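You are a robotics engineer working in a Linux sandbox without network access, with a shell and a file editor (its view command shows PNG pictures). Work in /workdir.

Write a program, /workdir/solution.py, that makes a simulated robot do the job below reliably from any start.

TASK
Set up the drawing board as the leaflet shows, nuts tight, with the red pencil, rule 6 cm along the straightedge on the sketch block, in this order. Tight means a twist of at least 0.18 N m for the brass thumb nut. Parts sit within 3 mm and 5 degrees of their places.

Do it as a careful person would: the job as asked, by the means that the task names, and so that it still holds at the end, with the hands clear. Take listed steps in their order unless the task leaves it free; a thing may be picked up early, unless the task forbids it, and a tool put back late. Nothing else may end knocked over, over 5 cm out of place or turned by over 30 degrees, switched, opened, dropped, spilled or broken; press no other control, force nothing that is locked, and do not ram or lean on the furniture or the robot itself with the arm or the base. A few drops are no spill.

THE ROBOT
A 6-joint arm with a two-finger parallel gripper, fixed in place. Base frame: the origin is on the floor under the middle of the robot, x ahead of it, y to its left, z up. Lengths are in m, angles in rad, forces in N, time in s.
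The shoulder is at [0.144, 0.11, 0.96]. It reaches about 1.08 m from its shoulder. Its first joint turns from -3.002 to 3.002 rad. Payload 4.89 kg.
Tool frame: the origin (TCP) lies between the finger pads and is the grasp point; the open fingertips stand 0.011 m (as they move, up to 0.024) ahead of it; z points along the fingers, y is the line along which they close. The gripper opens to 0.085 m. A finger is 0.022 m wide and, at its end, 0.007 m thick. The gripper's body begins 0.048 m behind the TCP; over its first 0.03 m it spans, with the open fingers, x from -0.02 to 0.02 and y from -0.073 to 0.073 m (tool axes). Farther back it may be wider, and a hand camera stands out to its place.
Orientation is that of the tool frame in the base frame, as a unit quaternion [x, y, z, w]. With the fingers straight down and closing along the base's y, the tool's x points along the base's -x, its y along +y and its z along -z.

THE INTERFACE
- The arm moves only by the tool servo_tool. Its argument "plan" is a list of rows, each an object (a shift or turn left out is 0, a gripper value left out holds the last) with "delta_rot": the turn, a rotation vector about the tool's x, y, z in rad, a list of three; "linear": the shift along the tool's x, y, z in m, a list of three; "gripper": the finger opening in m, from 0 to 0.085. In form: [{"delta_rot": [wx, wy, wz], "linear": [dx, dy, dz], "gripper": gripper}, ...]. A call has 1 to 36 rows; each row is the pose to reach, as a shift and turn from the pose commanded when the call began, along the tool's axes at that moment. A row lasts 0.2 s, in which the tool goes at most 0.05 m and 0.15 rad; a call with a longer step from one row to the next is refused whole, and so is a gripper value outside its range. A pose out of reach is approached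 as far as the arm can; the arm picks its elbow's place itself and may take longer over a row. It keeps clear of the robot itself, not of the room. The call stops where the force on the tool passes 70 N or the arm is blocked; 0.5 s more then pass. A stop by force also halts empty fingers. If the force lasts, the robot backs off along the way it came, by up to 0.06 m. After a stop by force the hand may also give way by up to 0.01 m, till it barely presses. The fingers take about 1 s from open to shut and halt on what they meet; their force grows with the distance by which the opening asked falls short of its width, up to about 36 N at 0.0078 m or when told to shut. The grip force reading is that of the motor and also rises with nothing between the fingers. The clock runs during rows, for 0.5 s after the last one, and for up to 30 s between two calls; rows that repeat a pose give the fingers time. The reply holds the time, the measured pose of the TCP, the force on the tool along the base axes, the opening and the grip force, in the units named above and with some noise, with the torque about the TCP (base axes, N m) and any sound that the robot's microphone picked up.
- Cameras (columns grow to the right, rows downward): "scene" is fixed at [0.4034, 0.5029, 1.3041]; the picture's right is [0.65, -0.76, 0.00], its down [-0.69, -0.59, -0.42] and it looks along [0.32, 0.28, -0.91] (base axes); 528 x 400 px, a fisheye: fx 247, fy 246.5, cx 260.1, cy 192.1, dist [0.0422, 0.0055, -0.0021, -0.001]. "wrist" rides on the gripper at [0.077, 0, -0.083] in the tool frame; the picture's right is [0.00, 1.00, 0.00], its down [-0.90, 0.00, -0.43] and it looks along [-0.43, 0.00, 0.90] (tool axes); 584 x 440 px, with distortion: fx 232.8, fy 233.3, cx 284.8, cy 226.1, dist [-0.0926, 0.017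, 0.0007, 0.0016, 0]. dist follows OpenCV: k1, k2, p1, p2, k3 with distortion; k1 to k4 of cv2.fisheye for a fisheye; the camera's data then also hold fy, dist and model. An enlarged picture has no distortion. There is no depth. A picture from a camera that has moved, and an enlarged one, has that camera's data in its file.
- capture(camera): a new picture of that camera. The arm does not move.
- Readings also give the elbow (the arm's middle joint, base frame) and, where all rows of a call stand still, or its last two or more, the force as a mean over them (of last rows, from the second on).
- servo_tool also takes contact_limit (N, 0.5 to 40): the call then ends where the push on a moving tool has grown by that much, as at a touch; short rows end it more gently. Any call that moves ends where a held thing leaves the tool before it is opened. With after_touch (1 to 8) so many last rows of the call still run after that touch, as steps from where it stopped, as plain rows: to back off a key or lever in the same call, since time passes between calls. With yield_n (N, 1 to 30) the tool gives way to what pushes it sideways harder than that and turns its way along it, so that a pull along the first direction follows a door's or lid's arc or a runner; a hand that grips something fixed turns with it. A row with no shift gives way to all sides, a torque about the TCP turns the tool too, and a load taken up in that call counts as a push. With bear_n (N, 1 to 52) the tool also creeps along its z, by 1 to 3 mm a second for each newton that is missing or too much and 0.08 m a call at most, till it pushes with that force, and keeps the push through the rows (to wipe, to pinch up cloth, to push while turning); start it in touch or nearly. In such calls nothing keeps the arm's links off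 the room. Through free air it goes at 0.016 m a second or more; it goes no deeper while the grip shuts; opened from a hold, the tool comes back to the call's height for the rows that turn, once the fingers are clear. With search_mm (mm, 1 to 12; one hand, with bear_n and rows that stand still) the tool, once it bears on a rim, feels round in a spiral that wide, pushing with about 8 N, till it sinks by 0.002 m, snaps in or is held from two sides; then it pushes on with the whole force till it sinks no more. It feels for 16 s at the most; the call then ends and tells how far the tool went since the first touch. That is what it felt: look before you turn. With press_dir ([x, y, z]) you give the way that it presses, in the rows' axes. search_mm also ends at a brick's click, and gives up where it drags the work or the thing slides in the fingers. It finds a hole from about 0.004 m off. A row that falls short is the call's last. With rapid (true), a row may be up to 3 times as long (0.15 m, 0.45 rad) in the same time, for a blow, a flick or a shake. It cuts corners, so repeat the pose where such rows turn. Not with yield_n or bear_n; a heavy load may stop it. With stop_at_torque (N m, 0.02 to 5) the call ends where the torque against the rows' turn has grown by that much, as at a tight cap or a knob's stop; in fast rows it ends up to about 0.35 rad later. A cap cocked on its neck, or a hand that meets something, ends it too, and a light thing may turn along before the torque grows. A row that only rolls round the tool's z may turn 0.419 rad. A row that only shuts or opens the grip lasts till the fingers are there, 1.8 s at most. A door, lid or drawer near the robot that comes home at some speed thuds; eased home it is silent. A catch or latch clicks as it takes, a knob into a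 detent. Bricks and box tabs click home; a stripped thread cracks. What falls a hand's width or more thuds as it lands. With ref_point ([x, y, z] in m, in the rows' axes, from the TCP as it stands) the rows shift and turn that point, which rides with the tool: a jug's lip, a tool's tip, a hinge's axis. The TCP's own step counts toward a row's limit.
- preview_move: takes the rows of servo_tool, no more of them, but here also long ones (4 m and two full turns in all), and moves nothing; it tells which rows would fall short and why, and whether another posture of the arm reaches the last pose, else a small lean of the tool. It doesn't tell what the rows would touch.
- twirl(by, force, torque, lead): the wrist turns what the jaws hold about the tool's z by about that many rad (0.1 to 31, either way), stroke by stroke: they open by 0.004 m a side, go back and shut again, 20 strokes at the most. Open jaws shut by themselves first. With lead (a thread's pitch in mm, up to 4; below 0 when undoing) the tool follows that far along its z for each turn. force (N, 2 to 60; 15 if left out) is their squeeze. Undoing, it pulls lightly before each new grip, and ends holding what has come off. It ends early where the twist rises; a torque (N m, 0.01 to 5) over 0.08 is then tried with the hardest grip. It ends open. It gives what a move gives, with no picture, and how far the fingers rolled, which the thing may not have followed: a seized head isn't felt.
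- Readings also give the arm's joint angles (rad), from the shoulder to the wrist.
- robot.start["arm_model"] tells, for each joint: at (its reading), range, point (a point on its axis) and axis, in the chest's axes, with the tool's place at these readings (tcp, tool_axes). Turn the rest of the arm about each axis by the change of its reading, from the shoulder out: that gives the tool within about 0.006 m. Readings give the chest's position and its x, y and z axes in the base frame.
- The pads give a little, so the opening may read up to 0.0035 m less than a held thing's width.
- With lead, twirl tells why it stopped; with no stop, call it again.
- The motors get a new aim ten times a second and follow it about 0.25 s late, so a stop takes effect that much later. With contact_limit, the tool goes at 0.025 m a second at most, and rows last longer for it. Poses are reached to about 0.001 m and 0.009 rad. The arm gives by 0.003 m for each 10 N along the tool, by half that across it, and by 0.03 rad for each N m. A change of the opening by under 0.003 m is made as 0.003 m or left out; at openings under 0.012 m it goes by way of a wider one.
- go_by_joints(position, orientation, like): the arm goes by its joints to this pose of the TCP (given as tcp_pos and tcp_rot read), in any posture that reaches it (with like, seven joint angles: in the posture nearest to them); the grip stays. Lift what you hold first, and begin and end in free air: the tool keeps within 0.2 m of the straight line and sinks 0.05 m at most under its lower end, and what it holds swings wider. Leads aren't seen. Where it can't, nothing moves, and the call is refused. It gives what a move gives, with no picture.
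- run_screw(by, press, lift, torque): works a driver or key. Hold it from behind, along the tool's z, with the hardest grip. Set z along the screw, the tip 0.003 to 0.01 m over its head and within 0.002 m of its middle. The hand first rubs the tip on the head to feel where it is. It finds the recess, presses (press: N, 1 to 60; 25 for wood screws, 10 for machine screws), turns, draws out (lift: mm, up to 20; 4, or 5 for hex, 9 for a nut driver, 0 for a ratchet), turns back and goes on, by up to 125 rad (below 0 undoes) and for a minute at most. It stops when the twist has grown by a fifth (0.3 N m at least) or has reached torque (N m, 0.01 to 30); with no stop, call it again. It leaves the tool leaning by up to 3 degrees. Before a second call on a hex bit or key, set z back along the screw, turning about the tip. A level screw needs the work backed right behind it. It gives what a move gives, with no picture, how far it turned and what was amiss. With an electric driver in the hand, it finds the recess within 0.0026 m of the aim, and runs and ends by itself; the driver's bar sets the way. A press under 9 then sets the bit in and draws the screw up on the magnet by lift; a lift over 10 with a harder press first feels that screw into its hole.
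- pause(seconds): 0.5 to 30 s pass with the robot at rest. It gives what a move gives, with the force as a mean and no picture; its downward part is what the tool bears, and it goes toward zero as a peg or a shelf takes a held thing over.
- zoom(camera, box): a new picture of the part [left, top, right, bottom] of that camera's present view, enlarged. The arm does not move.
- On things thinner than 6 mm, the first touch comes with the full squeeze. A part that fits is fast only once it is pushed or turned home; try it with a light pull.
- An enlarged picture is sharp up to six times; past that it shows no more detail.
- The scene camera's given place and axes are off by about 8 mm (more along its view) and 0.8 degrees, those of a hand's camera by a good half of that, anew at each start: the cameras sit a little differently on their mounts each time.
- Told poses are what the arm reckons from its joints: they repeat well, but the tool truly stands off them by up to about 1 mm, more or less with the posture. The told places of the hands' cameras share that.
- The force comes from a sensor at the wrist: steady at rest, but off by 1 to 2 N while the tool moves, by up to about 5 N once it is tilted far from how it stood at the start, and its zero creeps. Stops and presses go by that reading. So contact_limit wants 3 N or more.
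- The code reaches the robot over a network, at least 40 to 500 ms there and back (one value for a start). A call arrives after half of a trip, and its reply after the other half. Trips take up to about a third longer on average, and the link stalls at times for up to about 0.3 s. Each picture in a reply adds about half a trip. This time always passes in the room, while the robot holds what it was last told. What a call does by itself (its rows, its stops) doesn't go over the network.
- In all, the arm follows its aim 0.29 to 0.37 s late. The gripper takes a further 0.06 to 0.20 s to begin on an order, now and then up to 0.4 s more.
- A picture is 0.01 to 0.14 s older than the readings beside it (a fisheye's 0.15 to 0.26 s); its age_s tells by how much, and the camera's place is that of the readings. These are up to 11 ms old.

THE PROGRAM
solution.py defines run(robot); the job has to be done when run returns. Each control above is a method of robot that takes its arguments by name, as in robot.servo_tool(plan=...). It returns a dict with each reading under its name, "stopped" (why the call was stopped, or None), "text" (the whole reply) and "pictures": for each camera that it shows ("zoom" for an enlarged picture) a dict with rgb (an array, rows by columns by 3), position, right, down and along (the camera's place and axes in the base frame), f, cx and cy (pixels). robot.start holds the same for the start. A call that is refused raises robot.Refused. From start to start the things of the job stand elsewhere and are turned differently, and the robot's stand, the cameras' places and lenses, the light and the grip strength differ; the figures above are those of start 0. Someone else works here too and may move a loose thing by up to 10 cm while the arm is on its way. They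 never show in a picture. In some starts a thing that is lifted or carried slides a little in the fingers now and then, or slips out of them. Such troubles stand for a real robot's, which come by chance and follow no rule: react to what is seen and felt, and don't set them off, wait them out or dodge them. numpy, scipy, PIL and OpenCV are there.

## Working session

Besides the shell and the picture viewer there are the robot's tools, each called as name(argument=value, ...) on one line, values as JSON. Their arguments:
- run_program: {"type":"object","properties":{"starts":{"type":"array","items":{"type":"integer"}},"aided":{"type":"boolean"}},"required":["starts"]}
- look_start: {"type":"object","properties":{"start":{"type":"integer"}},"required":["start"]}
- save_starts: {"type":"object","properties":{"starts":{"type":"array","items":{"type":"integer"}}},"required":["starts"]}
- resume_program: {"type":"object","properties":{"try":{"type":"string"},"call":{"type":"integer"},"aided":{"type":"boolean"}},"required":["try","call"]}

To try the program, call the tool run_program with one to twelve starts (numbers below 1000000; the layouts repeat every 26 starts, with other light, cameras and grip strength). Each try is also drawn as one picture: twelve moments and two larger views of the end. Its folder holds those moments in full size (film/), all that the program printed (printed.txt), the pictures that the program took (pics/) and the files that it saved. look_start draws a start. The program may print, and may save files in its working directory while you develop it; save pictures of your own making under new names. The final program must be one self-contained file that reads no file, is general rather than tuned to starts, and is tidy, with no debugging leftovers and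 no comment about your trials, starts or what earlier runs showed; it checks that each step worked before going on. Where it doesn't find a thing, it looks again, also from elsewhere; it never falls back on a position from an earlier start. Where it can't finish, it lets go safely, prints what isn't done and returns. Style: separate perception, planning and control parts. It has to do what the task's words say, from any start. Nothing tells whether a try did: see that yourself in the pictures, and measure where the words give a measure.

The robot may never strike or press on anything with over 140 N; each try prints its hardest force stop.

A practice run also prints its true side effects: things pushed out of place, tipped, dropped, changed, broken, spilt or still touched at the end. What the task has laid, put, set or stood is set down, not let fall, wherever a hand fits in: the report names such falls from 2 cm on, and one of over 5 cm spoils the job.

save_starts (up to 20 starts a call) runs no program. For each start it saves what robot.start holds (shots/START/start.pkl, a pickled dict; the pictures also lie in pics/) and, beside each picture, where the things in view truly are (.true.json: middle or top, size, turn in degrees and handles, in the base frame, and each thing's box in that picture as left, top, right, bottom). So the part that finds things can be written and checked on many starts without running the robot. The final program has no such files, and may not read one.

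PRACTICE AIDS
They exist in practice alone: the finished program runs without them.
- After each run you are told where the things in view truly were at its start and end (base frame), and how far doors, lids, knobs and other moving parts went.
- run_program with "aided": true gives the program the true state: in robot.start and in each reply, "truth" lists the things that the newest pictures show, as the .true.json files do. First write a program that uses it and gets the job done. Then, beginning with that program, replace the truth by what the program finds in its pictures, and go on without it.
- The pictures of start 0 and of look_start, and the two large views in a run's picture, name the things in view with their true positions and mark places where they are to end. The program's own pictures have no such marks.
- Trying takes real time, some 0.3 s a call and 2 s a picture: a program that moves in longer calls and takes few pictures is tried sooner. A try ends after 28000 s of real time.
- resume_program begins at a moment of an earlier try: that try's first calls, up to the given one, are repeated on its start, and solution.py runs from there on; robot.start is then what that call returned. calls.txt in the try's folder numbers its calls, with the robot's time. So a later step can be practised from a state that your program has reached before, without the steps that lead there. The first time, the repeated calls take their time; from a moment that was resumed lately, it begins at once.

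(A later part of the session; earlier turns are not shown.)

View /workdir/tmp/v.png

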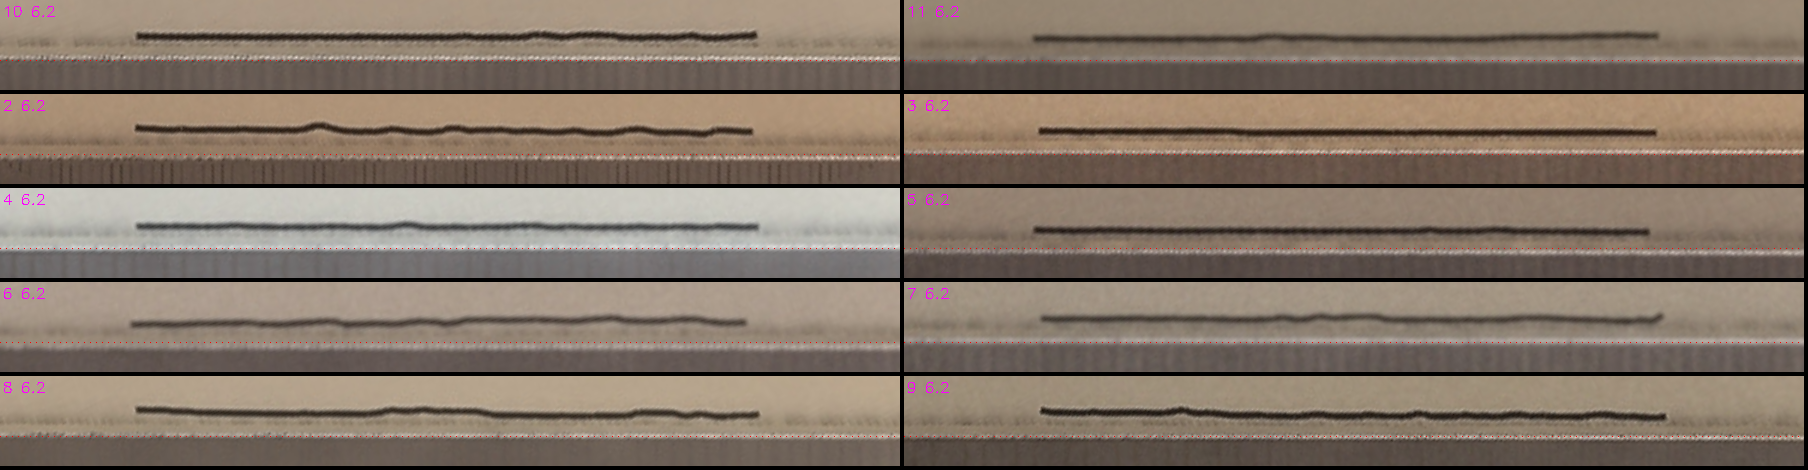

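```bash
cd /workdir && grep "examine = red" runs/017_start29/dev.txt runs/017_start31/dev.txt runs/017_start36/dev.txt runs/017_start27/dev.txt -m3 | cut -c1-140; python3 vw.py 017_start29 319 321 323 336 338 340
```

```text
runs/017_start29/dev.txt:[1202 c687 p289] examine = red pencil [ 134.3 -220.   -16.1] lean 1.8 yaw 2.2 s0.71
runs/017_start29/dev.txt:[1211 c696 p295] examine = red pencil [ 134.5 -219.9  -16.1] lean 1.9 yaw 4.0 s0.72
runs/017_start29/dev.txt:[1272 c742 p317] examine = red pencil [ 139.5 -311.9  -14.7] lean 90.0 yaw 36.3 s0.76
runs/017_start31/dev.txt:[1180 c563 p246] examine = red pencil [ 135.9 -219.5  -15.9] lean 1.8 yaw -3.0 s0.77
runs/017_start31/dev.txt:[1193 c572 p252] examine = red pencil [ 135.9 -219.4  -15.9] lean 1.8 yaw -2.1 s0.78
runs/017_start31/dev.txt:[1267 c618 p274] examine = red pencil [ 237.4 -193.8  -12.6] lean 90.4 yaw 86.7 s0.76
runs/017_start36/dev.txt:[1104 c606 p263] examine = red pencil [ 135.9 -218.9  -16.2] lean 1.5 yaw 5.6 s0.55
runs/017_start36/dev.txt:[1114 c615 p269] examine = red pencil [ 137.9 -219.4  -16.2] lean 1.9 yaw 3.1 s0.59
runs/017_start36/dev.txt:[1178 c661 p291] examine = red pencil [ 142.2 -179.4  -19.7] lean 70.5 yaw -36.7 s0.73
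runs/017_start27/dev.txt:[1035 c549 p236] examine = red pencil [ 134.  -220.   -15.6] lean 1.8 yaw 2.6 s0.75
runs/017_start27/dev.txt:[1046 c558 p242] examine = red pencil [ 134.1 -219.5  -15.6] lean 2.0 yaw 5.6 s0.71
runs/017_start27/dev.txt:[1117 c604 p264] examine = red pencil [  71.2 -118.8   10.5] lean 90.0 yaw 18.0 s0.70
```

View /workdir/tmp/v.png

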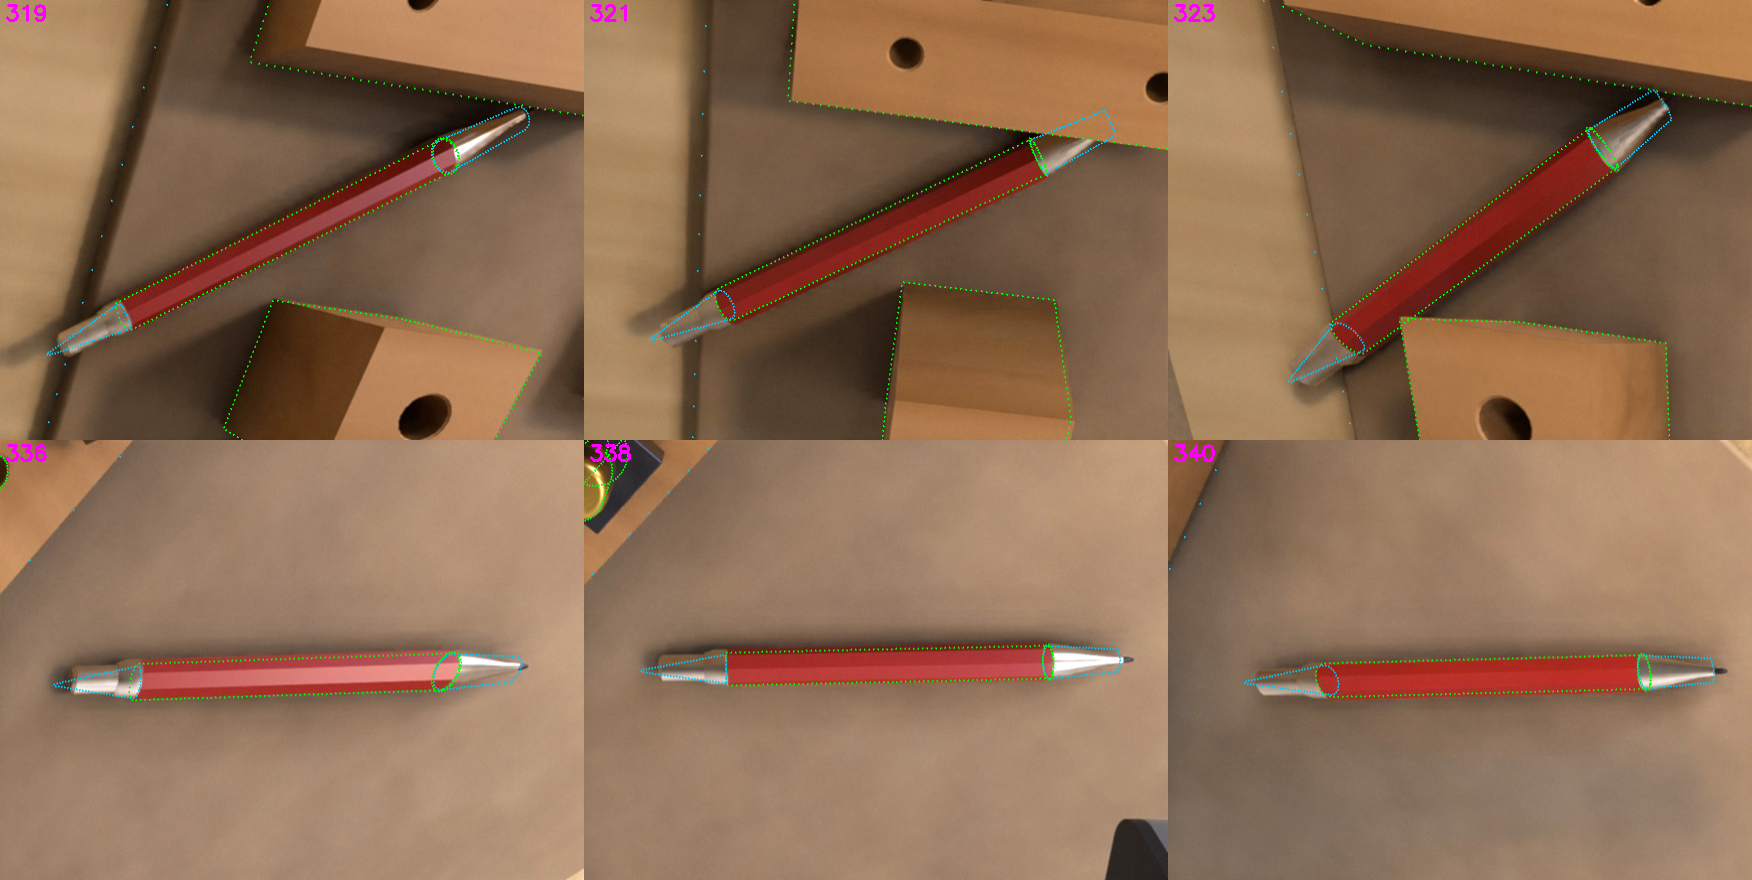

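```bash
cd /workdir && wc -l src/*.py && cat build.py && cat src/a_head.py src/b_kit.py
```

```text
  103 src/a_head.py
  209 src/b_kit.py
  539 src/c_see.py
  278 src/d_plan.py
  139 src/e_control.py
  445 src/f_job.py
  101 src/z_dev.py
 1814 total
"""build.py            final program
build.py dev [code]    with logging
build.py resume TRY:CALL[,TRY:CALL] code"""
import glob,sys,pickle,base64,re
def source(): return ''.join(open(f).read() for f in sorted(glob.glob('/workdir/src/[a-h]_*.py')))
if __name__=='__main__':
    s=source(); a=sys.argv[1:]
    if a:
        res=None; code=a[1] if len(a)>1 else 'job.run()'
        if a[0]=='resume':
            ds=[]
            for tc in a[1].split(','):
                tr,call=tc.split(':')
                L=pickle.load(open(f'/workdir/runs/{tr}/log.pkl','rb')); d=[d for c,n,d in L['states'] if c==int(call)][0]
                t=float(re.findall(r'\[(\d+) c%s '%call,open(f'/workdir/runs/{tr}/dev.txt').read())[0])
                d.update(arm_model=L['arm_model'],chest=L['chest'],t=t,call=int(call)); ds.append(d)
            res=base64.b64encode(pickle.dumps(ds)).decode(); code=a[2]
        s+=open('/workdir/src/z_dev.py').read()+f'_RESUME = {res!r}\n_CODE = {code!r}\n'
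    open('/workdir/solution.py','w').write(s)
"""Sets up the drawing board as its leaflet shows and rules a line on the sketch block.

The parts of this file: geometry, perception (pictures to poses), planning (poses to
grasps and paths), control (moves and touches) and the job itself.
Lengths are in m, angles in rad, forces in N. A pose is a 4 x 4 matrix in the base frame.
"""
import collections
import functools
import itertools

import cv2
import numpy as np
from scipy.linalg import block_diag
from scipy.optimize import least_squares
from scipy.spatial import ConvexHull
from scipy.spatial.transform import Rotation

# ======================================================================================
# Geometry
# ======================================================================================

EX, EY, UP = np.eye(3)
FINGERS_DOWN = np.diag([-1.0, 1.0, -1.0])


class Trouble(Exception):
    """A step did not go as planned."""


def unit(v):
    v = np.asarray(v, float)
    return v / np.maximum(np.linalg.norm(v, axis=-1, keepdims=True), 1e-12)


def rot(vector):
    return Rotation.from_rotvec(np.array(vector, float)).as_matrix()


def rotvec(matrix):
    return Rotation.from_matrix(np.array(matrix)).as_rotvec()


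def wrap(angle):
    return (angle + np.pi) % (2 * np.pi) - np.pi


def angle_between(a, b):
    return float(np.arccos(np.clip(unit(a) @ unit(b), -1, 1)))


def swing(a, b):
    """The smallest turn that takes direction a to direction b."""
    axis = np.cross(a, b)
    if np.linalg.norm(axis) < 1e-9:
        axis = np.cross(a, EX if abs(unit(a)[0]) < 0.9 else EY)
    return rot(unit(axis) * angle_between(a, b))


def pose(position=(0, 0, 0), turn=None):
    T = np.eye(4)
    T[:3, 3] = position
    if turn is not None:
        T[:3, :3] = turn
    return T


def level_pose(position, yaw):
    return pose(position, rot(UP * yaw))


def inverse(T):
    return pose(-T[:3, :3].T @ T[:3, 3], T[:3, :3].T)


def apply(T, points):
    return np.asarray(points, float) @ T[:3, :3].T + T[:3, 3]


def shifted(T, by):
    return pose(T[:3, 3] + by, T[:3, :3])


def heading(T):
    return float(np.arctan2(T[1, 0], T[0, 0]))


def lean(T):
    """The angle between a thing's own z and the vertical."""
    return angle_between(T[:3, 2], UP)


def tool_turn(yaw, tilt=(0, 0, 0)):
    """Fingers down, turned by yaw about the vertical, then tilted by a level rotation vector."""
    return rot(tilt) @ rot(UP * yaw) @ FINGERS_DOWN


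def tool_yaw(tool):
    turn = tool[:3, :3] @ FINGERS_DOWN
    return np.arctan2(turn[1, 0] - turn[0, 1], turn[0, 0] + turn[1, 1])


def tool_tilt(tool):
    return rotvec(swing(-UP, tool[:3, 2]))


# ======================================================================================
# Shapes of the kit and of the hand
# ======================================================================================

def box(x, y, z):
    return np.array(list(itertools.product(x, y, z)), float)


def plus_minus(half, middle=0.0):
    return middle - half, middle + half


def turned(*profile, at=(0, 0), sides=32):
    """Corners of a round body, from pairs of height and radius."""
    angles = np.arange(sides) * 2 * np.pi / sides
    return np.array([(at[0] + r * np.cos(a), at[1] + r * np.sin(a), z) for z, r in profile for a in angles])


class Piece:
    """A convex body of one colour, or a flat mark that faces up (1) or down (-1)."""

    def __init__(self, corners, colour=None, facing=0):
        self.corners, self.colour, self.facing = corners, colour, facing
        self.low, self.high = corners.min(0), corners.max(0)

    def planes(self):
        return np.unique(ConvexHull(self.corners).equations.round(6), axis=0)

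    def distance(self, points):
        """How far points lie outside; never too much, and below zero within."""
        return (points @ self.planes[:, :3].T + self.planes[:, 3]).max(-1)

    def hides(self, points, eye):
        """Whether the body stands between each point and an eye."""
        start = points @ self.planes[:, :3].T + self.planes[:, 3] + 0.0003
        slope = (eye - points) @ self.planes[:, :3].T + 1e-12
        crossing = -start / slope
        return np.where(slope < 0, crossing, 0).max(1).clip(0) < np.where(slope > 0, crossing, 1).min(1)

    def skin(self, spacing):
        """Points all over the surface."""
        points = []
        for a, b, c in self.corners[ConvexHull(self.corners).simplices]:
            n = int(max(np.linalg.norm(e) for e in (a - b, b - c, c - a)) / spacing) + 1
            i, j = np.array([(i, j) for i in range(n + 1) for j in range(n + 1 - i)]).T / n
            points.append(a + np.outer(i, b - a) + np.outer(j, c - a))
        points = np.vstack([self.corners] + points)
        _, first = np.unique((points / spacing).round(), axis=0, return_index=True)
        return points[np.union1d(first, np.arange(len(self.corners)))]


class Shape:
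    """A kind of thing. The first piece is the one by which it is found.

    A round thing has its axis along z; a flat one is long in y and gripped across x.
    width: what the fingers read on it; face: where the pads can bear, as a box in its middle
    plane; holds: pairs of a point to grip at and how far the fingertips pass it.
    """

    def __init__(self, name, pieces, count=1, is_round=False, width=None, face=None, holds=()):
        self.name, self.pieces, self.count, self.is_round = name, pieces, count, is_round
        self.width, self.holds = width, holds
        self.solids = [piece for piece in pieces if not piece.facing]
        self.corners = np.vstack([piece.corners for piece in pieces])
        self.middle, self.height = (pieces[0].low + pieces[0].high) / 2, self.corners[:, 2].max()
        if face is not None:
            self.face = box([0], *(np.arange(low, high + 1e-6, 0.001) for low, high in face))

    def skin(self):
        return np.vstack([piece.skin(0.008) for piece in self.solids])


class Thing:
    """A shape at a pose; fitted once it is seen to sit at its place on the board."""

    def __init__(self, shape, at):
        self.shape, self.at, self.fitted = shape, at, False

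    @property
    def middle(self):
        return apply(self.at, self.shape.middle)

    @property
    def corners(self):
        return apply(self.at, self.shape.corners)

    @property
    def skin(self):
        return apply(self.at, self.shape.skin)

    def width(self, tool=np.eye(4)):
        """What the fingers read on the thing, with the tool at this pose."""
        end_to_end = self.shape.is_round and abs(tool[:3, 1] @ self.at[:3, 2]) > 0.7
        return self.shape.height if end_to_end else self.shape.width

    def moved(self, by):
        return Thing(self.shape, by @ self.at)

    def distance(self, points, within=0.03):
        """How near the nearest of these points comes, up to a bound."""
        local = self.at[:3, :3].T @ points.T - self.at[:3, :3].T @ self.at[:3, 3:]
        low, high = local.min(1), local.max(1)
        for piece in self.shape.solids:
            start, end = piece.low - within, piece.high + within
            if (low < end).all() and (high > start).all():
                near = local[:, ((local > start[:, None]) & (local < end[:, None])).all(0)]
                within = piece.distance(near.T).min(initial=within)
        return within


def mark(radius, height, colour, at=(0, 0), facing=1):
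    return Piece(turned((height, radius), at=at), colour, facing)


LUG_OFFSET, RING_RADIUS = 0.103, 0.0093
STUD_X, STUD_OFFSET, STUD_HEIGHT = 0.105, 0.055, 0.027
BOARD_HEIGHT, MAT_HEIGHT, PAPER_HEIGHT, SPINE_HEIGHT, LUG_HEIGHT = 0.020, 0.009, 0.005, 0.016, 0.010
PLATE_HALF_WIDTH, PIN_LENGTH, HOLDER_HEIGHT, HOLDER_BOTTOM = 0.021, 0.0245, 0.055, (0.1, 0, 0.004)
SIDES = (1, -1)

BOARD = Shape('drawing board', [
    Piece(box((-0.09, 0.13), plus_minus(0.125), (-BOARD_HEIGHT, 0))),
    *(mark(RING_RADIUS, 0, 'red', (0, s * LUG_OFFSET)) for s in SIDES),
    *(mark(0.0037, 0, 'dark', (x, s * LUG_OFFSET)) for x in (-0.03, 0.03, 0.06) for s in SIDES),
    *(Piece(turned((0, 0.0029), (STUD_HEIGHT - 0.001, 0.0029), (STUD_HEIGHT, 0.002), at=(STUD_X, s * STUD_OFFSET),
                   sides=16), 'brass') for s in SIDES)])

BLOCK = Shape('sketch block', [
    Piece(box(plus_minus(0.012), plus_minus(0.08), (0, SPINE_HEIGHT)), 'blue'),
    Piece(box((-0.158, -0.012), plus_minus(0.08), (0, PAPER_HEIGHT)), 'white')],
    width=0.024, face=(plus_minus(0.08), (0.006, SPINE_HEIGHT)),
    holds=[((0, y, 0.012), bite) for y in (0, 0.03, -0.03, 0.06, -0.06) for bite in (0.0045, 0, -0.005)])

STRAIGHTEDGE = Shape('straightedge', [
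    Piece(box(plus_minus(0.007), plus_minus(0.06), (0.003, 0.02)), 'warm'),
    Piece(box(plus_minus(PLATE_HALF_WIDTH), plus_minus(0.09), (0, 0.003)), 'grey'),
    *(Piece(box(plus_minus(0.013), plus_minus(0.013, s * LUG_OFFSET), (0, LUG_HEIGHT)), 'grey') for s in SIDES),
    *(mark(0.0036, LUG_HEIGHT, 'dark', (0, s * LUG_OFFSET)) for s in SIDES)],
    width=0.014, face=(plus_minus(0.06), (0.004, 0.02)),
    holds=[((0, y, 0.012), bite) for y in (0, 0.03, -0.03) for bite in (0.006, 0.001, -0.004)])

NUT = Shape('thumb nut', [
    Piece(turned((0.0035, 0.0127), (0.015, 0.0127)), 'brass'),
    Piece(turned((0, 0.008), (0.0035, 0.008)), 'brass'),
    mark(0.0033, 0.015, 'any'), mark(0.0126, 0.015, 'any'),
    mark(0.0042, 0, 'any', facing=-1), mark(0.0126, 0.0035, 'any', facing=-1)],
    count=2, is_round=True, width=0.026, face=((0, 0), (0.004, 0.015)),
    holds=[((0, 0, 0.009), bite) for bite in (0.005, 0.008, 0.002)])

PEG = Shape('peg', [
    Piece(turned((PIN_LENGTH, 0.0068), (0.0436, 0.0072), (0.0447, 0.0065)), 'brass'),
    Piece(turned((0.0007, 0.0028), (PIN_LENGTH, 0.0028), sides=16), 'brass')],
    count=2, is_round=True, width=0.015, face=((0, 0), (0.031, 0.043)),
    holds=[((0, 0, z), bite) for z in (0.037, 0.033) for bite in (0.008, 0.003, -0.002)])

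PENCIL = Shape('red pencil', [
    Piece(turned((0.026, 0.0051), (0.1245, 0.0051), sides=12), 'red'),
    Piece(turned((0, 0.0003), (0.026, 0.0045), sides=12)),
    Piece(turned((0.1245, 0.005), (0.131, 0.0045), (0.145, 0.0036), sides=12)),
    mark(0.0055, 0.1245, 'not red')],
    is_round=True, width=0.011, face=((0, 0), (0.03, 0.12)),
    holds=[((0, 0, z), bite) for z, bite in ((0.102, 0.019), (0.11, 0.019), (0.085, 0.008), (0.085, 0.003),
                                             (0.085, -0.002), (0.055, 0.003), (0.11, 0.003))])

KIT = Shape('kit board', [
    Piece(box(plus_minus(0.015), plus_minus(0.055), (0, 0.028)), 'beech'),
    Piece(box(plus_minus(0.022, HOLDER_BOTTOM[0]), plus_minus(0.022), (0, HOLDER_HEIGHT)), 'beech'),
    Piece(box((-0.14, 0.18), (-0.08, 0.58), (-MAT_HEIGHT, 0))),
    *(Piece(box(plus_minus(0.027, 0.142), plus_minus(0.006, 0.22 + s * 0.072), (0, 0.008))) for s in SIDES)])

TABLE = Shape('table with the leaflet', [
    Piece(box((-0.6, 0.6), (-0.6, 1.2), (-0.05, -MAT_HEIGHT))),
    Piece(np.vstack([box((0.195, 0.4), (0.005, 0.54), [-MAT_HEIGHT]), box((0.39, 0.4), (0.005, 0.54), [0.26])]))])


def fingertip(opening):
    """How far the fingertips stand ahead of the TCP."""
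    return np.sqrt(0.0567 ** 2 - (opening / 2 - 0.0055) ** 2) - 0.0325


def finger_pieces(opening):
    tip, gap = fingertip(opening), opening / 2
    pieces = []
    for s in SIDES:
        def slab(half, inner, outer, z):
            return box(plus_minus(half), (s * inner, s * outer), [z])
        knuckle = slab(0.019, gap + 0.003, gap + 0.033, tip - 0.048)
        pieces += [Piece(np.vstack([slab(0.011, gap, gap + 0.008, tip), slab(0.011, gap, gap + 0.014, tip - 0.02),
                                    slab(0.011, gap, gap + 0.014, tip - 0.038)])),
                   Piece(np.vstack([slab(0.019, gap + 0.005, gap + 0.022, tip - 0.032), knuckle])),
                   Piece(np.vstack([knuckle, slab(0.019, 0.005, 0.07, -0.06), slab(0.019, 0.005, 0.07, -0.078)]))]
    return pieces


HAND_BODY = [Piece(box(plus_minus(0.02), plus_minus(0.04), (-0.08, -0.048))),
             Piece(turned((-0.066, 0.03), (-0.09, 0.04), (-0.15, 0.042), (-0.29, 0.06), sides=12)),
             Piece(box((-0.057, 0), plus_minus(0.02), (-0.12, -0.073))),
             Piece(box((0.03, 0.103), plus_minus(0.03), (-0.125, -0.074)))]


@functools.cache
def hand_skin(opening):
    """Points all over the hand, in the tool frame."""
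    fingers = [piece.skin(0.004 if k % 3 == 0 else 0.008) for k, piece in enumerate(finger_pieces(opening))]
    return np.vstack(fingers + [piece.skin(0.012) for piece in HAND_BODY])
```

```bash
cd /workdir && cat src/c_see.py
```

```text
# ======================================================================================
# Perception
# ======================================================================================

BEECH = np.exp([0.28, 0, -0.42])
COLOURS = {
    'brass': lambda r, g, b: 2 * g - r - b - 0.40,
    'red': lambda r, g, b: np.minimum(r - g - 0.45, r + b - 2 * g - 0.15),
    'not red': lambda r, g, b: -COLOURS['red'](r, g, b),
    'blue': lambda r, g, b: b - r - 0.15,
    'grey': lambda r, g, b: b - r + 0.22,
    'warm': lambda r, g, b: r - b - 0.30,
    'white': lambda r, g, b: np.minimum(b - r + 0.2, g - np.percentile(g, 95) + 0.6),
    'beech': lambda r, g, b: r - b - 0.57,
}


class Eye:
    """How the wrist camera differs from what is told of it: its seat and its colour cast."""

    def __init__(self):
        self.seat = np.eye(4)
        self.gains = np.ones(3)


class View:
    """One picture of the wrist camera, with the hand as it stood."""

    def __init__(self, picture, eye, tool, opening):
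        self.rgb, self.eye, self.tool, self.opening = picture['rgb'], eye, tool, opening
        left, _, right = np.linalg.svd(np.array([picture[k] for k in ('right', 'down', 'along')]).T)
        self.told = pose(picture['position'], left @ right)
        self.focal = np.array([picture['f'], picture.get('fy', picture['f'])])
        self.middle = np.array([picture['cx'], picture['cy']]) - 0.5
        self.distortion = np.array(picture.get('dist', np.zeros(5)), float)
        self.size = np.array(self.rgb.shape[1::-1])
        self.shades = {}

    @property
    def pose(self):
        return self.told @ self.eye.seat

    def flat(self, points):
        """Points of the room on the plane one unit ahead of the camera."""
        q = apply(inverse(self.pose), points)
        return q[..., :2] / np.maximum(q[..., 2:], 0.005)

    def bend(self, flat):
        k1, k2, p1, p2, k3 = self.distortion
        flat = flat / np.maximum(1, np.linalg.norm(flat, axis=-1, keepdims=True) / 3)
        x, y = flat[..., 0], flat[..., 1]
        r2 = x * x + y * y
        scale = 1 + r2 * (k1 + r2 * (k2 + r2 * k3))
        bent = np.stack([x * scale + 2 * p1 * x * y + p2 * (r2 + 2 * x * x),
                         y * scale + 2 * p2 * x * y + p1 * (r2 + 2 * y * y)], -1)
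        return bent * self.focal + self.middle

    def unbend(self, pixels):
        flat = (np.asarray(pixels, float) - self.middle) / self.focal
        for _ in range(12 if self.distortion.any() else 0):
            flat = flat + (pixels - self.bend(flat)) / self.focal
        return flat

    def project(self, points):
        return self.bend(self.flat(points))

    def rays(self, flat):
        return unit(np.concatenate([flat, np.ones_like(flat[..., :1])], -1)) @ self.pose[:3, :3].T

    def on_level(self, flat, height):
        rays, origin = self.rays(flat), self.pose[:3, 3]
        return origin + rays * (height - origin[2]) / np.minimum(rays[..., 2:], -0.05)

    def frames(self, pixels, border=0):
        return np.all((pixels >= border) & (pixels <= self.size - 1 - border), axis=-1)

    def smooth(self):
        return cv2.GaussianBlur(self.rgb.astype(np.float32), (0, 0), 1.0)

    def shade(self, colour):
        """A map that is above zero where the picture has this colour."""
        key = colour, tuple(self.eye.gains)
        if key not in self.shades:
            r, g, b = np.moveaxis(np.log((self.smooth + 3) * self.eye.gains.astype(np.float32)), -1, 0)
            self.shades[key] = COLOURS[colour](r, g, b).astype(np.float32)
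        return self.shades[key]

    def fingers(self):
        """The pixels that the hand covers."""
        covered = np.zeros(self.rgb.shape[:2], np.uint8)
        for piece in finger_pieces(self.opening):
            flat = self.flat(apply(self.tool, piece.corners))
            loop = flat[cv2.convexHull(flat.astype(np.float32), returnPoints=False)[:, 0]]
            loop = np.linspace(loop, np.roll(loop, -1, 0), 8, endpoint=False, axis=1).reshape(-1, 2)
            cv2.fillPoly(covered, [self.bend(loop).round().astype(np.int32)], 1)
        return covered > 0

    def shows(self, pixels):
        """Whether these pixels are in the picture and free of the hand."""
        u, v = np.clip(pixels.round().astype(int), 0, self.size - 1).T
        return self.frames(pixels, 3) & ~self.fingers[v, u]


def read_at(image, pixels):
    return cv2.remap(image, pixels.astype(np.float32), None, cv2.INTER_LINEAR, borderMode=cv2.BORDER_REPLICATE)


def outlines(mask, least=8):
    found, _ = cv2.findContours(mask.astype(np.uint8), cv2.RETR_EXTERNAL, cv2.CHAIN_APPROX_NONE)
    return [c[:, 0].astype(float) for c in found if len(c) >= least]


def fit_circle(points):
    """The middle, radius and scatter of a circle through points on a level."""
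    mean = points[:, :2].mean(0)
    p = points[:, :2] - mean
    s = np.linalg.lstsq(np.c_[2 * p, np.ones(len(p))], (p ** 2).sum(1), rcond=None)[0]
    radii = np.linalg.norm(p - s[:2], axis=1)
    return mean + s[:2], radii.mean(), radii.std()


def ring_outlines(view):
    """Outlines of the round red marks on wood."""
    wood = view.shade('warm') > 0
    rings = []
    for outline in outlines(view.shade('red') > 0, 12):
        flat = view.unbend(outline)
        _, radius, scatter = fit_circle(view.on_level(flat, view.pose[2, 3] - 1))
        around = 1.6 * outline - 0.6 * outline.mean(0)
        if scatter < 0.16 * radius and view.frames(outline, 2).all():
            if read_at(wood.astype(np.float32), around[None]).mean() > 0.7:
                rings.append(flat)
    return rings


def ring_pair(view):
    """The outlines of the board's two red rings and the height that their spacing implies."""
    best, least = None, 0.35
    for pair in itertools.combinations(ring_outlines(view), 2):
        (a, size_a, _), (b, size_b, _) = (fit_circle(view.on_level(o, view.pose[2, 3] - 1)) for o in pair)
        drop = 2 * LUG_OFFSET / np.linalg.norm(a - b)
        misfit = max(abs(size * drop / RING_RADIUS - 1) for size in (size_a, size_b))
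        if misfit < least:
            best, least = (pair, view.pose[2, 3] - drop), misfit
    return best


def calibrate(eye, views):
    """Finds the camera's seat from views of the rings. Gives the rings' middles and the misfit."""
    pairs = [(view, ring_pair(view)) for view in views]
    pairs = [(view, *found) for view, found in pairs if found]
    if len(pairs) < 4:
        raise Trouble('the red rings are in too few pictures')

    def middles(view, pair, height):
        return np.array([fit_circle(view.on_level(o, height))[0] for o in pair])

    first = middles(*pairs[0])
    pairs = [(view, pair if (middles(view, pair, h)[0] - first.mean(0)) @ (first[0] - first[1]) > 0
              else pair[::-1], h) for view, pair, h in pairs]

    def misfit(x):
        eye.seat = pose(x[:3], rot(x[3:6]))
        along = LUG_OFFSET * np.array([np.cos(x[9]), np.sin(x[9])])
        errors = [middles(view, pair, x[8]) - [x[6:8] + along, x[6:8] - along] for view, pair, _ in pairs]
        return np.r_[np.ravel(errors) / 0.0002, x[:3] / 0.005, x[3:6] / 0.015]

    across = first[0] - first[1]
    guess = np.r_[np.zeros(6), first.mean(0), pairs[0][2], np.arctan2(across[1], across[0])]
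    x = least_squares(misfit, guess, x_scale=0.001, loss='soft_l1', f_scale=2).x
    scatter = 0.0002 * np.sqrt(np.mean(misfit(x)[:-6] ** 2))
    return level_pose(x[6:9], x[9] - np.pi / 2), scatter


def balance(eye, views, board):
    """Takes the colour cast from the bare middle of the board."""
    spots = apply(board, box(np.linspace(-0.06, 0.06, 8), np.linspace(-0.07, 0.07, 8), [0]))
    colour = np.median(np.vstack([read_at(view.smooth, view.project(spots)[None])[0] for view in views]), 0) + 3
    eye.gains = BEECH * colour[1] / colour


def silhouette(view, pieces, at, spacing=5):
    """Points on the outline that pieces of one colour would have, and its normals in the picture."""
    loops = []
    for piece in pieces:
        corners = apply(at, piece.corners)
        flat = view.flat(corners)
        order = cv2.convexHull(flat.astype(np.float32), returnPoints=False)[:, 0]
        edges = np.roll(flat[order], -1, 0) - flat[order]
        loops.append((corners[order], flat[order], edges, unit(edges[:, ::-1] * (1, -1))))
    points, normals = [], []
    for k, (corners, _, edges, outward) in enumerate(loops):
        ends = np.r_[0, np.cumsum(np.linalg.norm(edges, axis=1) + 1e-9)]
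        count = int(np.clip(ends[-1] * view.focal[0] / spacing, 12, 160))
        index = np.interp((np.arange(count) + 0.5) * ends[-1] / count, ends, np.arange(len(ends)))
        edge, part = index.astype(int), (index % 1)[:, None]
        on_loop = corners[edge] * (1 - part) + corners[(edge + 1) % len(corners)] * part
        beyond = view.flat(on_loop) + outward[edge] / view.focal[0]
        free = np.ones(count, bool)
        for _, flat, _, other in () if pieces[k].facing else loops[:k] + loops[k + 1:]:
            free &= (beyond @ other.T - (flat * other).sum(1)).max(1) > 0
        points.append(on_loop[free])
        normals.append(outward[edge][free])
    return np.vstack(points), np.vstack(normals)


def edge_offsets(view, colour, pixels, normals, reach):
    """How many pixels along each normal the colour ends; not a number where it does not.

    'dark' is darker than what lies beyond, and 'any' is any colour but that beyond.
    """
    steps = np.linspace(-1, 1, 25) * reach[:, None]
    line = pixels[:, None] + steps[..., None] * normals[:, None]
    if colour in COLOURS:
        shade = read_at(view.shade(colour), line)
    else:
        logs = np.log(read_at(view.smooth, line) + 5)
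        shade = -logs[..., 1] if colour == 'dark' else np.linalg.norm(logs - logs[:, -1:], axis=2)
        low, high = shade.min(1, keepdims=True), shade.max(1, keepdims=True)
        shade = shade - np.maximum((low + high) / 2, low + 0.2)
    inner, outer = shade[:, :-1], shade[:, 1:]
    crossings = steps[:, :-1] + np.diff(steps) * inner / np.maximum(inner - outer, 1e-6)
    crossings[(inner <= 0) | (outer > 0)] = 1e4
    offsets = crossings[np.arange(len(pixels)), np.abs(crossings).argmin(1)]
    found = offsets < 1e3
    steps = np.where(found, offsets, 0)[:, None] + np.arange(-3.5, 4)
    profile = read_at(view.smooth, pixels[:, None] + steps[..., None] * normals[:, None])
    slope = (np.diff(profile, axis=1) ** 2).sum(2) + 1e-3
    return np.where(found, offsets + slope @ np.arange(-3, 4) / slope.sum(1), np.nan)


def hidden(points, eye, things):
    """Whether any of the things stands between each point and an eye."""
    covered = np.zeros(len(points), bool)
    for thing in things:
        local, seat = apply(inverse(thing.at), points), apply(inverse(thing.at), eye)
        low, high = np.minimum(local.min(0), seat), np.maximum(local.max(0), seat)
        for piece in thing.shape.solids:
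            if np.all(piece.low < high) and np.all(piece.high > low):
                covered |= piece.hides(local, seat)
    return covered


def outline_gaps(views, thing, reach, others):
    """For points of a thing's outlines: place, outward direction, gap to the edge seen, size of a pixel."""
    rows = [np.zeros((0, 8))]
    for view, colour in itertools.product(views, dict.fromkeys(p.colour for p in thing.shape.pieces if p.colour)):
        eye = view.pose[:3, 3]
        slant = unit(eye - thing.middle) @ thing.at[:3, 2]
        pieces = [p for p in thing.shape.pieces if p.colour == colour and (not p.facing or p.facing * slant > 0.3)]
        sharp = np.linalg.norm(eye - thing.middle) < 0.0004 * view.focal[0]
        if not pieces or colour == 'any' and not sharp:
            continue
        points, normals = silhouette(view, pieces, thing.at)
        shown = view.shows(view.project(points))
        if shown.any():
            shown &= ~hidden(points, eye, [thing, *others])
        if not shown.any():
            continue
        points, normals = points[shown], normals[shown]
        flat = view.flat(points)
        pixels = view.bend(flat)
        outward = unit(np.c_[normals, -(normals * flat).sum(1)] @ view.pose[:3, :3].T)
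        pixel = 1e-4 / np.maximum(((view.project(points + 1e-4 * outward) - pixels) * normals).sum(1), 1e-3)
        wide, narrow = (np.maximum(span / pixel, 3) for span in (reach, min(reach, 0.003)))
        offsets = edge_offsets(view, colour, pixels, normals, wide if colour in COLOURS else narrow)
        if reach < 0.003 and (thing.shape in (STRAIGHTEDGE, PENCIL) or sharp and thing.shape.is_round):
            offsets = np.where(np.isnan(offsets), edge_offsets(view, 'any', pixels, normals, narrow), offsets)
        rows.append(np.c_[points, outward, offsets * pixel, pixel])
    rows = np.vstack(rows)
    return rows[:, :3], rows[:, 3:6], rows[:, 6], rows[:, 7]


def support(views, thing, others=()):
    """The share of a thing's outlines that lies on edges of its colours."""
    _, _, gaps, pixel = outline_gaps(views, thing, 0.001, others)
    return float(np.nansum(np.exp(-0.5 * (gaps / (0.0004 + 0.7 * pixel)) ** 2)) / max(len(gaps), 15))


def fit(views, guess, others=(), reach=0.006, shift=0.02, turn=0.5, axes=np.eye(3)):
    """Moves a thing till its outlines lie on the edges seen. Gives it and its support.

    shift and turn tell how far the guess may be off, along and about the given axes.
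    """
    thing = Thing(guess.shape, guess.at)
    doubt = np.r_[np.broadcast_to(shift, 3), np.broadcast_to(turn, 3), 0.0003]
    prior = block_diag(axes.T, axes.T, 1) / doubt[:, None]
    for stage in np.repeat(np.geomspace(reach, 0.001, 4), 2):
        points, outward, gaps, pixel = outline_gaps(views, thing, stage, others)
        seen = np.isfinite(gaps)
        if seen.sum() < 6:
            return thing, 0.0
        points, outward, gaps, pixel = points[seen], outward[seen], gaps[seen], pixel[seen]
        middle = thing.middle
        slopes = np.c_[outward, np.cross(points - middle, outward), np.ones(len(gaps))]
        gone = np.r_[middle - guess.middle, rotvec(thing.at[:3, :3] @ guess.at[:3, :3].T), 0]
        step = np.zeros(7)
        for _ in range(3):
            outlying = np.hypot(1, (gaps - slopes @ step) / (0.3 * stage + 0.3 * pixel))
            weights = 1 / (0.0008 + pixel) / outlying ** 1.5
            step = np.linalg.lstsq(np.vstack([slopes * weights[:, None], prior]),
                                   np.r_[gaps * weights, -prior @ gone], rcond=None)[0]
        thing.at = pose(middle + step[:3], rot(step[3:6])) @ shifted(thing.at, -middle)
    return thing, support(views, thing, others)


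def patches(view, colour, height, length, width):
    """The middle and the two ends, as rays, of each patch of a colour that is about so long and wide."""
    mask = (view.shade(colour) > 0) & ~view.fingers
    mask = cv2.morphologyEx(mask.astype(np.uint8), cv2.MORPH_OPEN, np.ones((3, 3), np.uint8))
    count, labels, stats, _ = cv2.connectedComponentsWithStats(mask, connectivity=4)
    found = []
    for k in np.flatnonzero((stats[:count, 4] > 15) & (stats[:count, 4] < 0.1 * mask.size)):
        spots = view.on_level(view.unbend(np.argwhere(labels == k)[:, ::-1]), height)
        spread, directions = np.linalg.eigh(np.cov(spots[:, :2].T))
        across, along = np.sqrt(12 * np.maximum(spread, 0))
        if length[0] < along < length[1] and width[0] < across < width[1]:
            found.append((spots.mean(0), np.r_[directions[:, 1], 0]))
    return found


def sightings(views, colour, heights, length, width, slack):
    """Places where two views agree on such a patch, the best agreed first, each with the way it lies."""
    seen = [[(view.pose[:3, 3], unit(spot - view.pose[:3, 3]), way)
             for spot, way in patches(view, colour, heights[0] + 0.02, length, width)] for view in views]
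    found = []
    for one, other in itertools.combinations(seen, 2):
        for (a, ray_a, way), (b, ray_b, _) in itertools.product(one, other):
            if angle_between(ray_a, ray_b) > 0.2:
                s, t = np.linalg.lstsq(np.c_[ray_a, -ray_b], b - a, rcond=None)[0]
                near_a, near_b = a + s * ray_a, b + t * ray_b
                if np.linalg.norm(near_a - near_b) < slack and heights[0] < near_a[2] < heights[1]:
                    found.append(((near_a + near_b) / 2, way))
    groups = []
    while found:
        spots = np.array([spot for spot, _ in found])
        near = np.linalg.norm(spots[:, None] - spots, axis=2) < 2 * slack
        best = near.sum(1).argmax()
        groups.append((np.median(spots[near[best]], 0), found[best][1]))
        found = [f for f, taken in zip(found, near[best]) if not taken]
    return groups


def attitudes(shape, way):
    """The turns in which a thing may be found, the likeliest first."""
    if not shape.is_round:
        return [rot(UP * (np.arctan2(way[1], way[0]) + s * np.pi / 2)) for s in SIDES]
    if shape is PENCIL:
        return [np.eye(3), swing(UP, way), swing(UP, -way)]
    around = [rot(UP * a) @ way for a in np.arange(6) * np.pi / 3]
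    tilts = (0.7, 1.5, 2.4) if shape is NUT else (1.45,)
    return [np.eye(3), rot(EX * np.pi)] + [rot(np.cross(UP, side) * tilt) for tilt in tilts for side in around]


def identify(views, shapes, spot, way, others, enough):
    """The thing of one of these shapes that best explains what is seen at a spot, and its support."""
    best = None, 0.0
    for rank, turns in enumerate(itertools.zip_longest(*(attitudes(shape, way) for shape in shapes))):
        for shape, turn in zip(shapes, turns):
            for slide in () if turn is None else (0, 0.0125) if shape is PENCIL else (0,):
                guess = Thing(shape, pose(spot - turn @ (shape.middle + UP * slide), turn))
                thing, share = fit(views, guess, others, 0.006 if shape in (NUT, PEG) else 0.014,
                                   turn=0.5 if shape.is_round else (0.001, 0.001, 0.3) if shape is KIT else 0.2)
                upside_down = lean(thing.at) > 2
                if share > best[1] + (0.08 if upside_down else 0.02 if rank else 0) and not (
                        upside_down and shape is PENCIL):
                    best = thing, share
        if best[1] > enough and best[0].shape.is_round:
            break
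    return best


def showing(views, point, others=(), most=4):
    """The views that have a free sight of a point, the nearest first."""
    point = np.array([point])
    free = [v for v in views if v.shows(v.project(point))[0] and not hidden(point, v.pose[:3, 3], others)[0]]
    return sorted(free, key=lambda v: np.linalg.norm(point - v.pose[:3, 3]) / v.focal[0])[:most]


SURE = 0.52
SIGNS = [((KIT,), (0.08, 0.16), (0.02, 0.07), 0.012),
         ((BLOCK,), (0.08, 0.2), (0.012, 0.05), 0.015),
         ((STRAIGHTEDGE,), (0.07, 0.16), (0.007, 0.035), 0.012),
         ((PENCIL,), (0.03, 0.2), (0.005, 0.025), 0.008),
         ((NUT, PEG), (0.009, 0.065), (0.007, 0.04), 0.005)]


class Scene:
    """Where the things are believed to be."""

    def __init__(self, board):
        self.things = [Thing(BOARD, board)]

    def all(self, *shapes):
        return [thing for thing in self.things if thing.shape in shapes]

    def loose(self, *shapes):
        return [thing for thing in self.all(*shapes) if not thing.fitted]

    def one(self, shape):
        if not self.all(shape):
            raise Trouble(f'the {shape.name} is not to be seen')
        return self.all(shape)[0]

    def without(self, *things):
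        return [thing for thing in self.things if thing not in things]

    @property
    def board(self):
        return self.things[0].at

    @property
    def holder(self):
        """The pose of a pencil that stands in its holder."""
        return self.one(KIT).at @ pose(HOLDER_BOTTOM)

    @property
    def table_height(self):
        return self.board[2, 3] - BOARD_HEIGHT - MAT_HEIGHT

    def move_board(self, to):
        by = to @ inverse(self.board)
        for thing in self.things:
            if thing.fitted or thing.shape is BOARD:
                thing.at = by @ thing.at

    def track_board(self, views, held=()):
        """Follows small shifts of the board. Tells whether the views show it there."""
        board, share = fit(views, self.things[0], [*self.things[1:], *held], 0.004,
                           (0.002, 0.002, 0.0001), (0.0002, 0.0002, 0.01))
        if share > 0.35:
            self.move_board(level_pose(board.at[:3, 3], heading(board.at)))
        return share > 0.35

    def measure(self, thing, close, wide):
        """Brings a thing's pose up to date from close-ups; drops it if they do not show it."""
        others, small = self.without(thing), thing.shape in (NUT, PEG)

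        def refit(guess):
            return fit(close if small else close + wide, guess, others, 0.005, 0.004, 0.2)

        def merit(result):
            lowest = min(result[0].corners, key=lambda corner: corner[2])
            return result[1] - 30 * max(0, self.floor_under(lowest + 0.005 * UP, thing) - lowest[2] - 0.001)

        best, share = refit(thing)
        if small and (share < 0.7 or lean(best.at) > 0.17):
            other, rival = identify(close, [thing.shape], thing.middle, EX, others, 0.9)
            best, share = (other, rival) if rival > share + 0.02 else (best, share)
        if thing.shape is NUT:
            overturned = Thing(NUT, best.at @ pose(NUT.middle, rot(EX * np.pi)) @ pose(-NUT.middle))
            best, share = max((best, share), refit(overturned), key=merit)
        if share < 0.42:
            self.things = others
            raise Trouble(f'the {thing.shape.name} is not where it was')
        thing.at = best.at
        self.settle(thing)
        return share

    def settle(self, thing):
        """Corrects a pose by what a thing rests on: the holder's bottom, or a level floor."""
        at = thing.at
        if thing.shape is PENCIL:
            bottom = self.holder[:3, 3]
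            if lean(at) < 0.1 and np.linalg.norm(at[:2, 3] - bottom[:2]) < 0.01:
                thing.at = shifted(at, at[:3, 2] * (bottom[2] - at[2, 3]))
        elif lean(at) < {NUT: 0.17, STRAIGHTEDGE: 0.065}.get(thing.shape, 0.04):
            turn = rot(UP * heading(at))
            foot = thing.middle - turn @ thing.shape.middle
            floor = self.floor_under(foot + 0.003 * UP, thing)
            thing.at = pose(np.r_[foot[:2], floor if abs(floor - foot[2]) < 0.002 else foot[2]], turn)

    def floor_under(self, point, thing=None):
        """The height of what lies under a point."""
        column = np.array([(point[0], point[1], z) for z in np.arange(self.table_height, point[2], 0.00025)])
        top = self.table_height
        for other in self.without(thing) if len(column) else ():
            for piece in other.shape.solids:
                inside = piece.distance(apply(inverse(other.at), column)) <= 0
                top = max([top, *column[inside, 2]])
        return top

    def update(self, views, kinds):
        """Brings the things of these kinds up to date. Gives the spots that want a closer look."""
        doubts = []
        for shapes, length, width, slack in (sign for sign in SIGNS if set(sign[0]) & set(kinds)):
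            before = self.loose(*shapes)
            self.things = self.without(*before)
            unseen = [old for old in before if not self.confirm(views, old)]
            heights = self.table_height - 0.003, self.table_height + 0.12
            for spot, way in sightings(views, shapes[0].pieces[0].colour, heights, length, width, slack):
                missing = [shape for shape in shapes if len(self.all(shape)) < shape.count]
                if missing and all(np.linalg.norm(spot - known.middle) > 0.016 for known in self.all(*shapes)):
                    thing, share = identify(showing(views, spot), missing, spot, way, self.things, 0.62)
                    if not self.admit(thing, share) and share > 0.2:
                        doubts.append((share, spot, shapes))
            for old in unseen:
                if len(showing(views, old.middle, self.things)) < 2 and len(self.all(old.shape)) < old.shape.count:
                    self.things.append(old)
        return [(spot, shapes) for _, spot, shapes in sorted(doubts, key=lambda d: -d[0])]

    def lacks(self, shapes):
        return any(len(self.all(shape)) < shape.count for shape in shapes)

    def confirm(self, views, old):
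        """Keeps a thing if the views show it where it was."""
        near = showing(views, old.middle)
        thing, share = fit(near, old, self.things, 0.004, 0.003, 0.01 if old.shape is KIT else 0.1)
        if len(near) < 2 or share < 0.4:
            return False
        if np.linalg.norm(thing.corners - old.corners, axis=1).max() > 0.004:
            old.at = thing.at
        self.things.append(old)
        return True

    def admit(self, thing, share):
        """Adds a thing that is well seen, lies above the table and is not one already known."""
        if share < SURE or not -0.006 < thing.corners[:, 2].min() - self.table_height < 0.07:
            return False
        if thing.shape in (NUT, PEG) and any(other.distance(thing.skin) < -0.002 for other in self.all(NUT, PEG)):
            return False
        self.things.append(thing)
        return True


def line_length(view, edge):
    """The length of the longest unbroken stroke on the paper beside an edge, which runs along y."""
    along, across = np.arange(-0.055, 0.055, 0.00025), np.arange(-0.0045, -0.0004, 0.0002)
    spots = apply(edge, box(across, along, [0])).reshape(len(across), len(along), 3)
    light = np.log(read_at(view.smooth, view.project(spots))[..., 1] + 3)
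    light -= np.median(light[:4], axis=0)
    darker = (np.median(light[:, np.abs(along) > 0.042], axis=1, keepdims=True) - light).max(0)
    marked = darker > max(0.08, 0.4 * np.percentile(darker, 70))
    marked = cv2.morphologyEx(marked[None].astype(np.uint8), cv2.MORPH_CLOSE, np.ones((1, 3), np.uint8))[0]
    return 0.00025 * max(len(list(run)) * bool(on) for on, run in itertools.groupby(marked))
```

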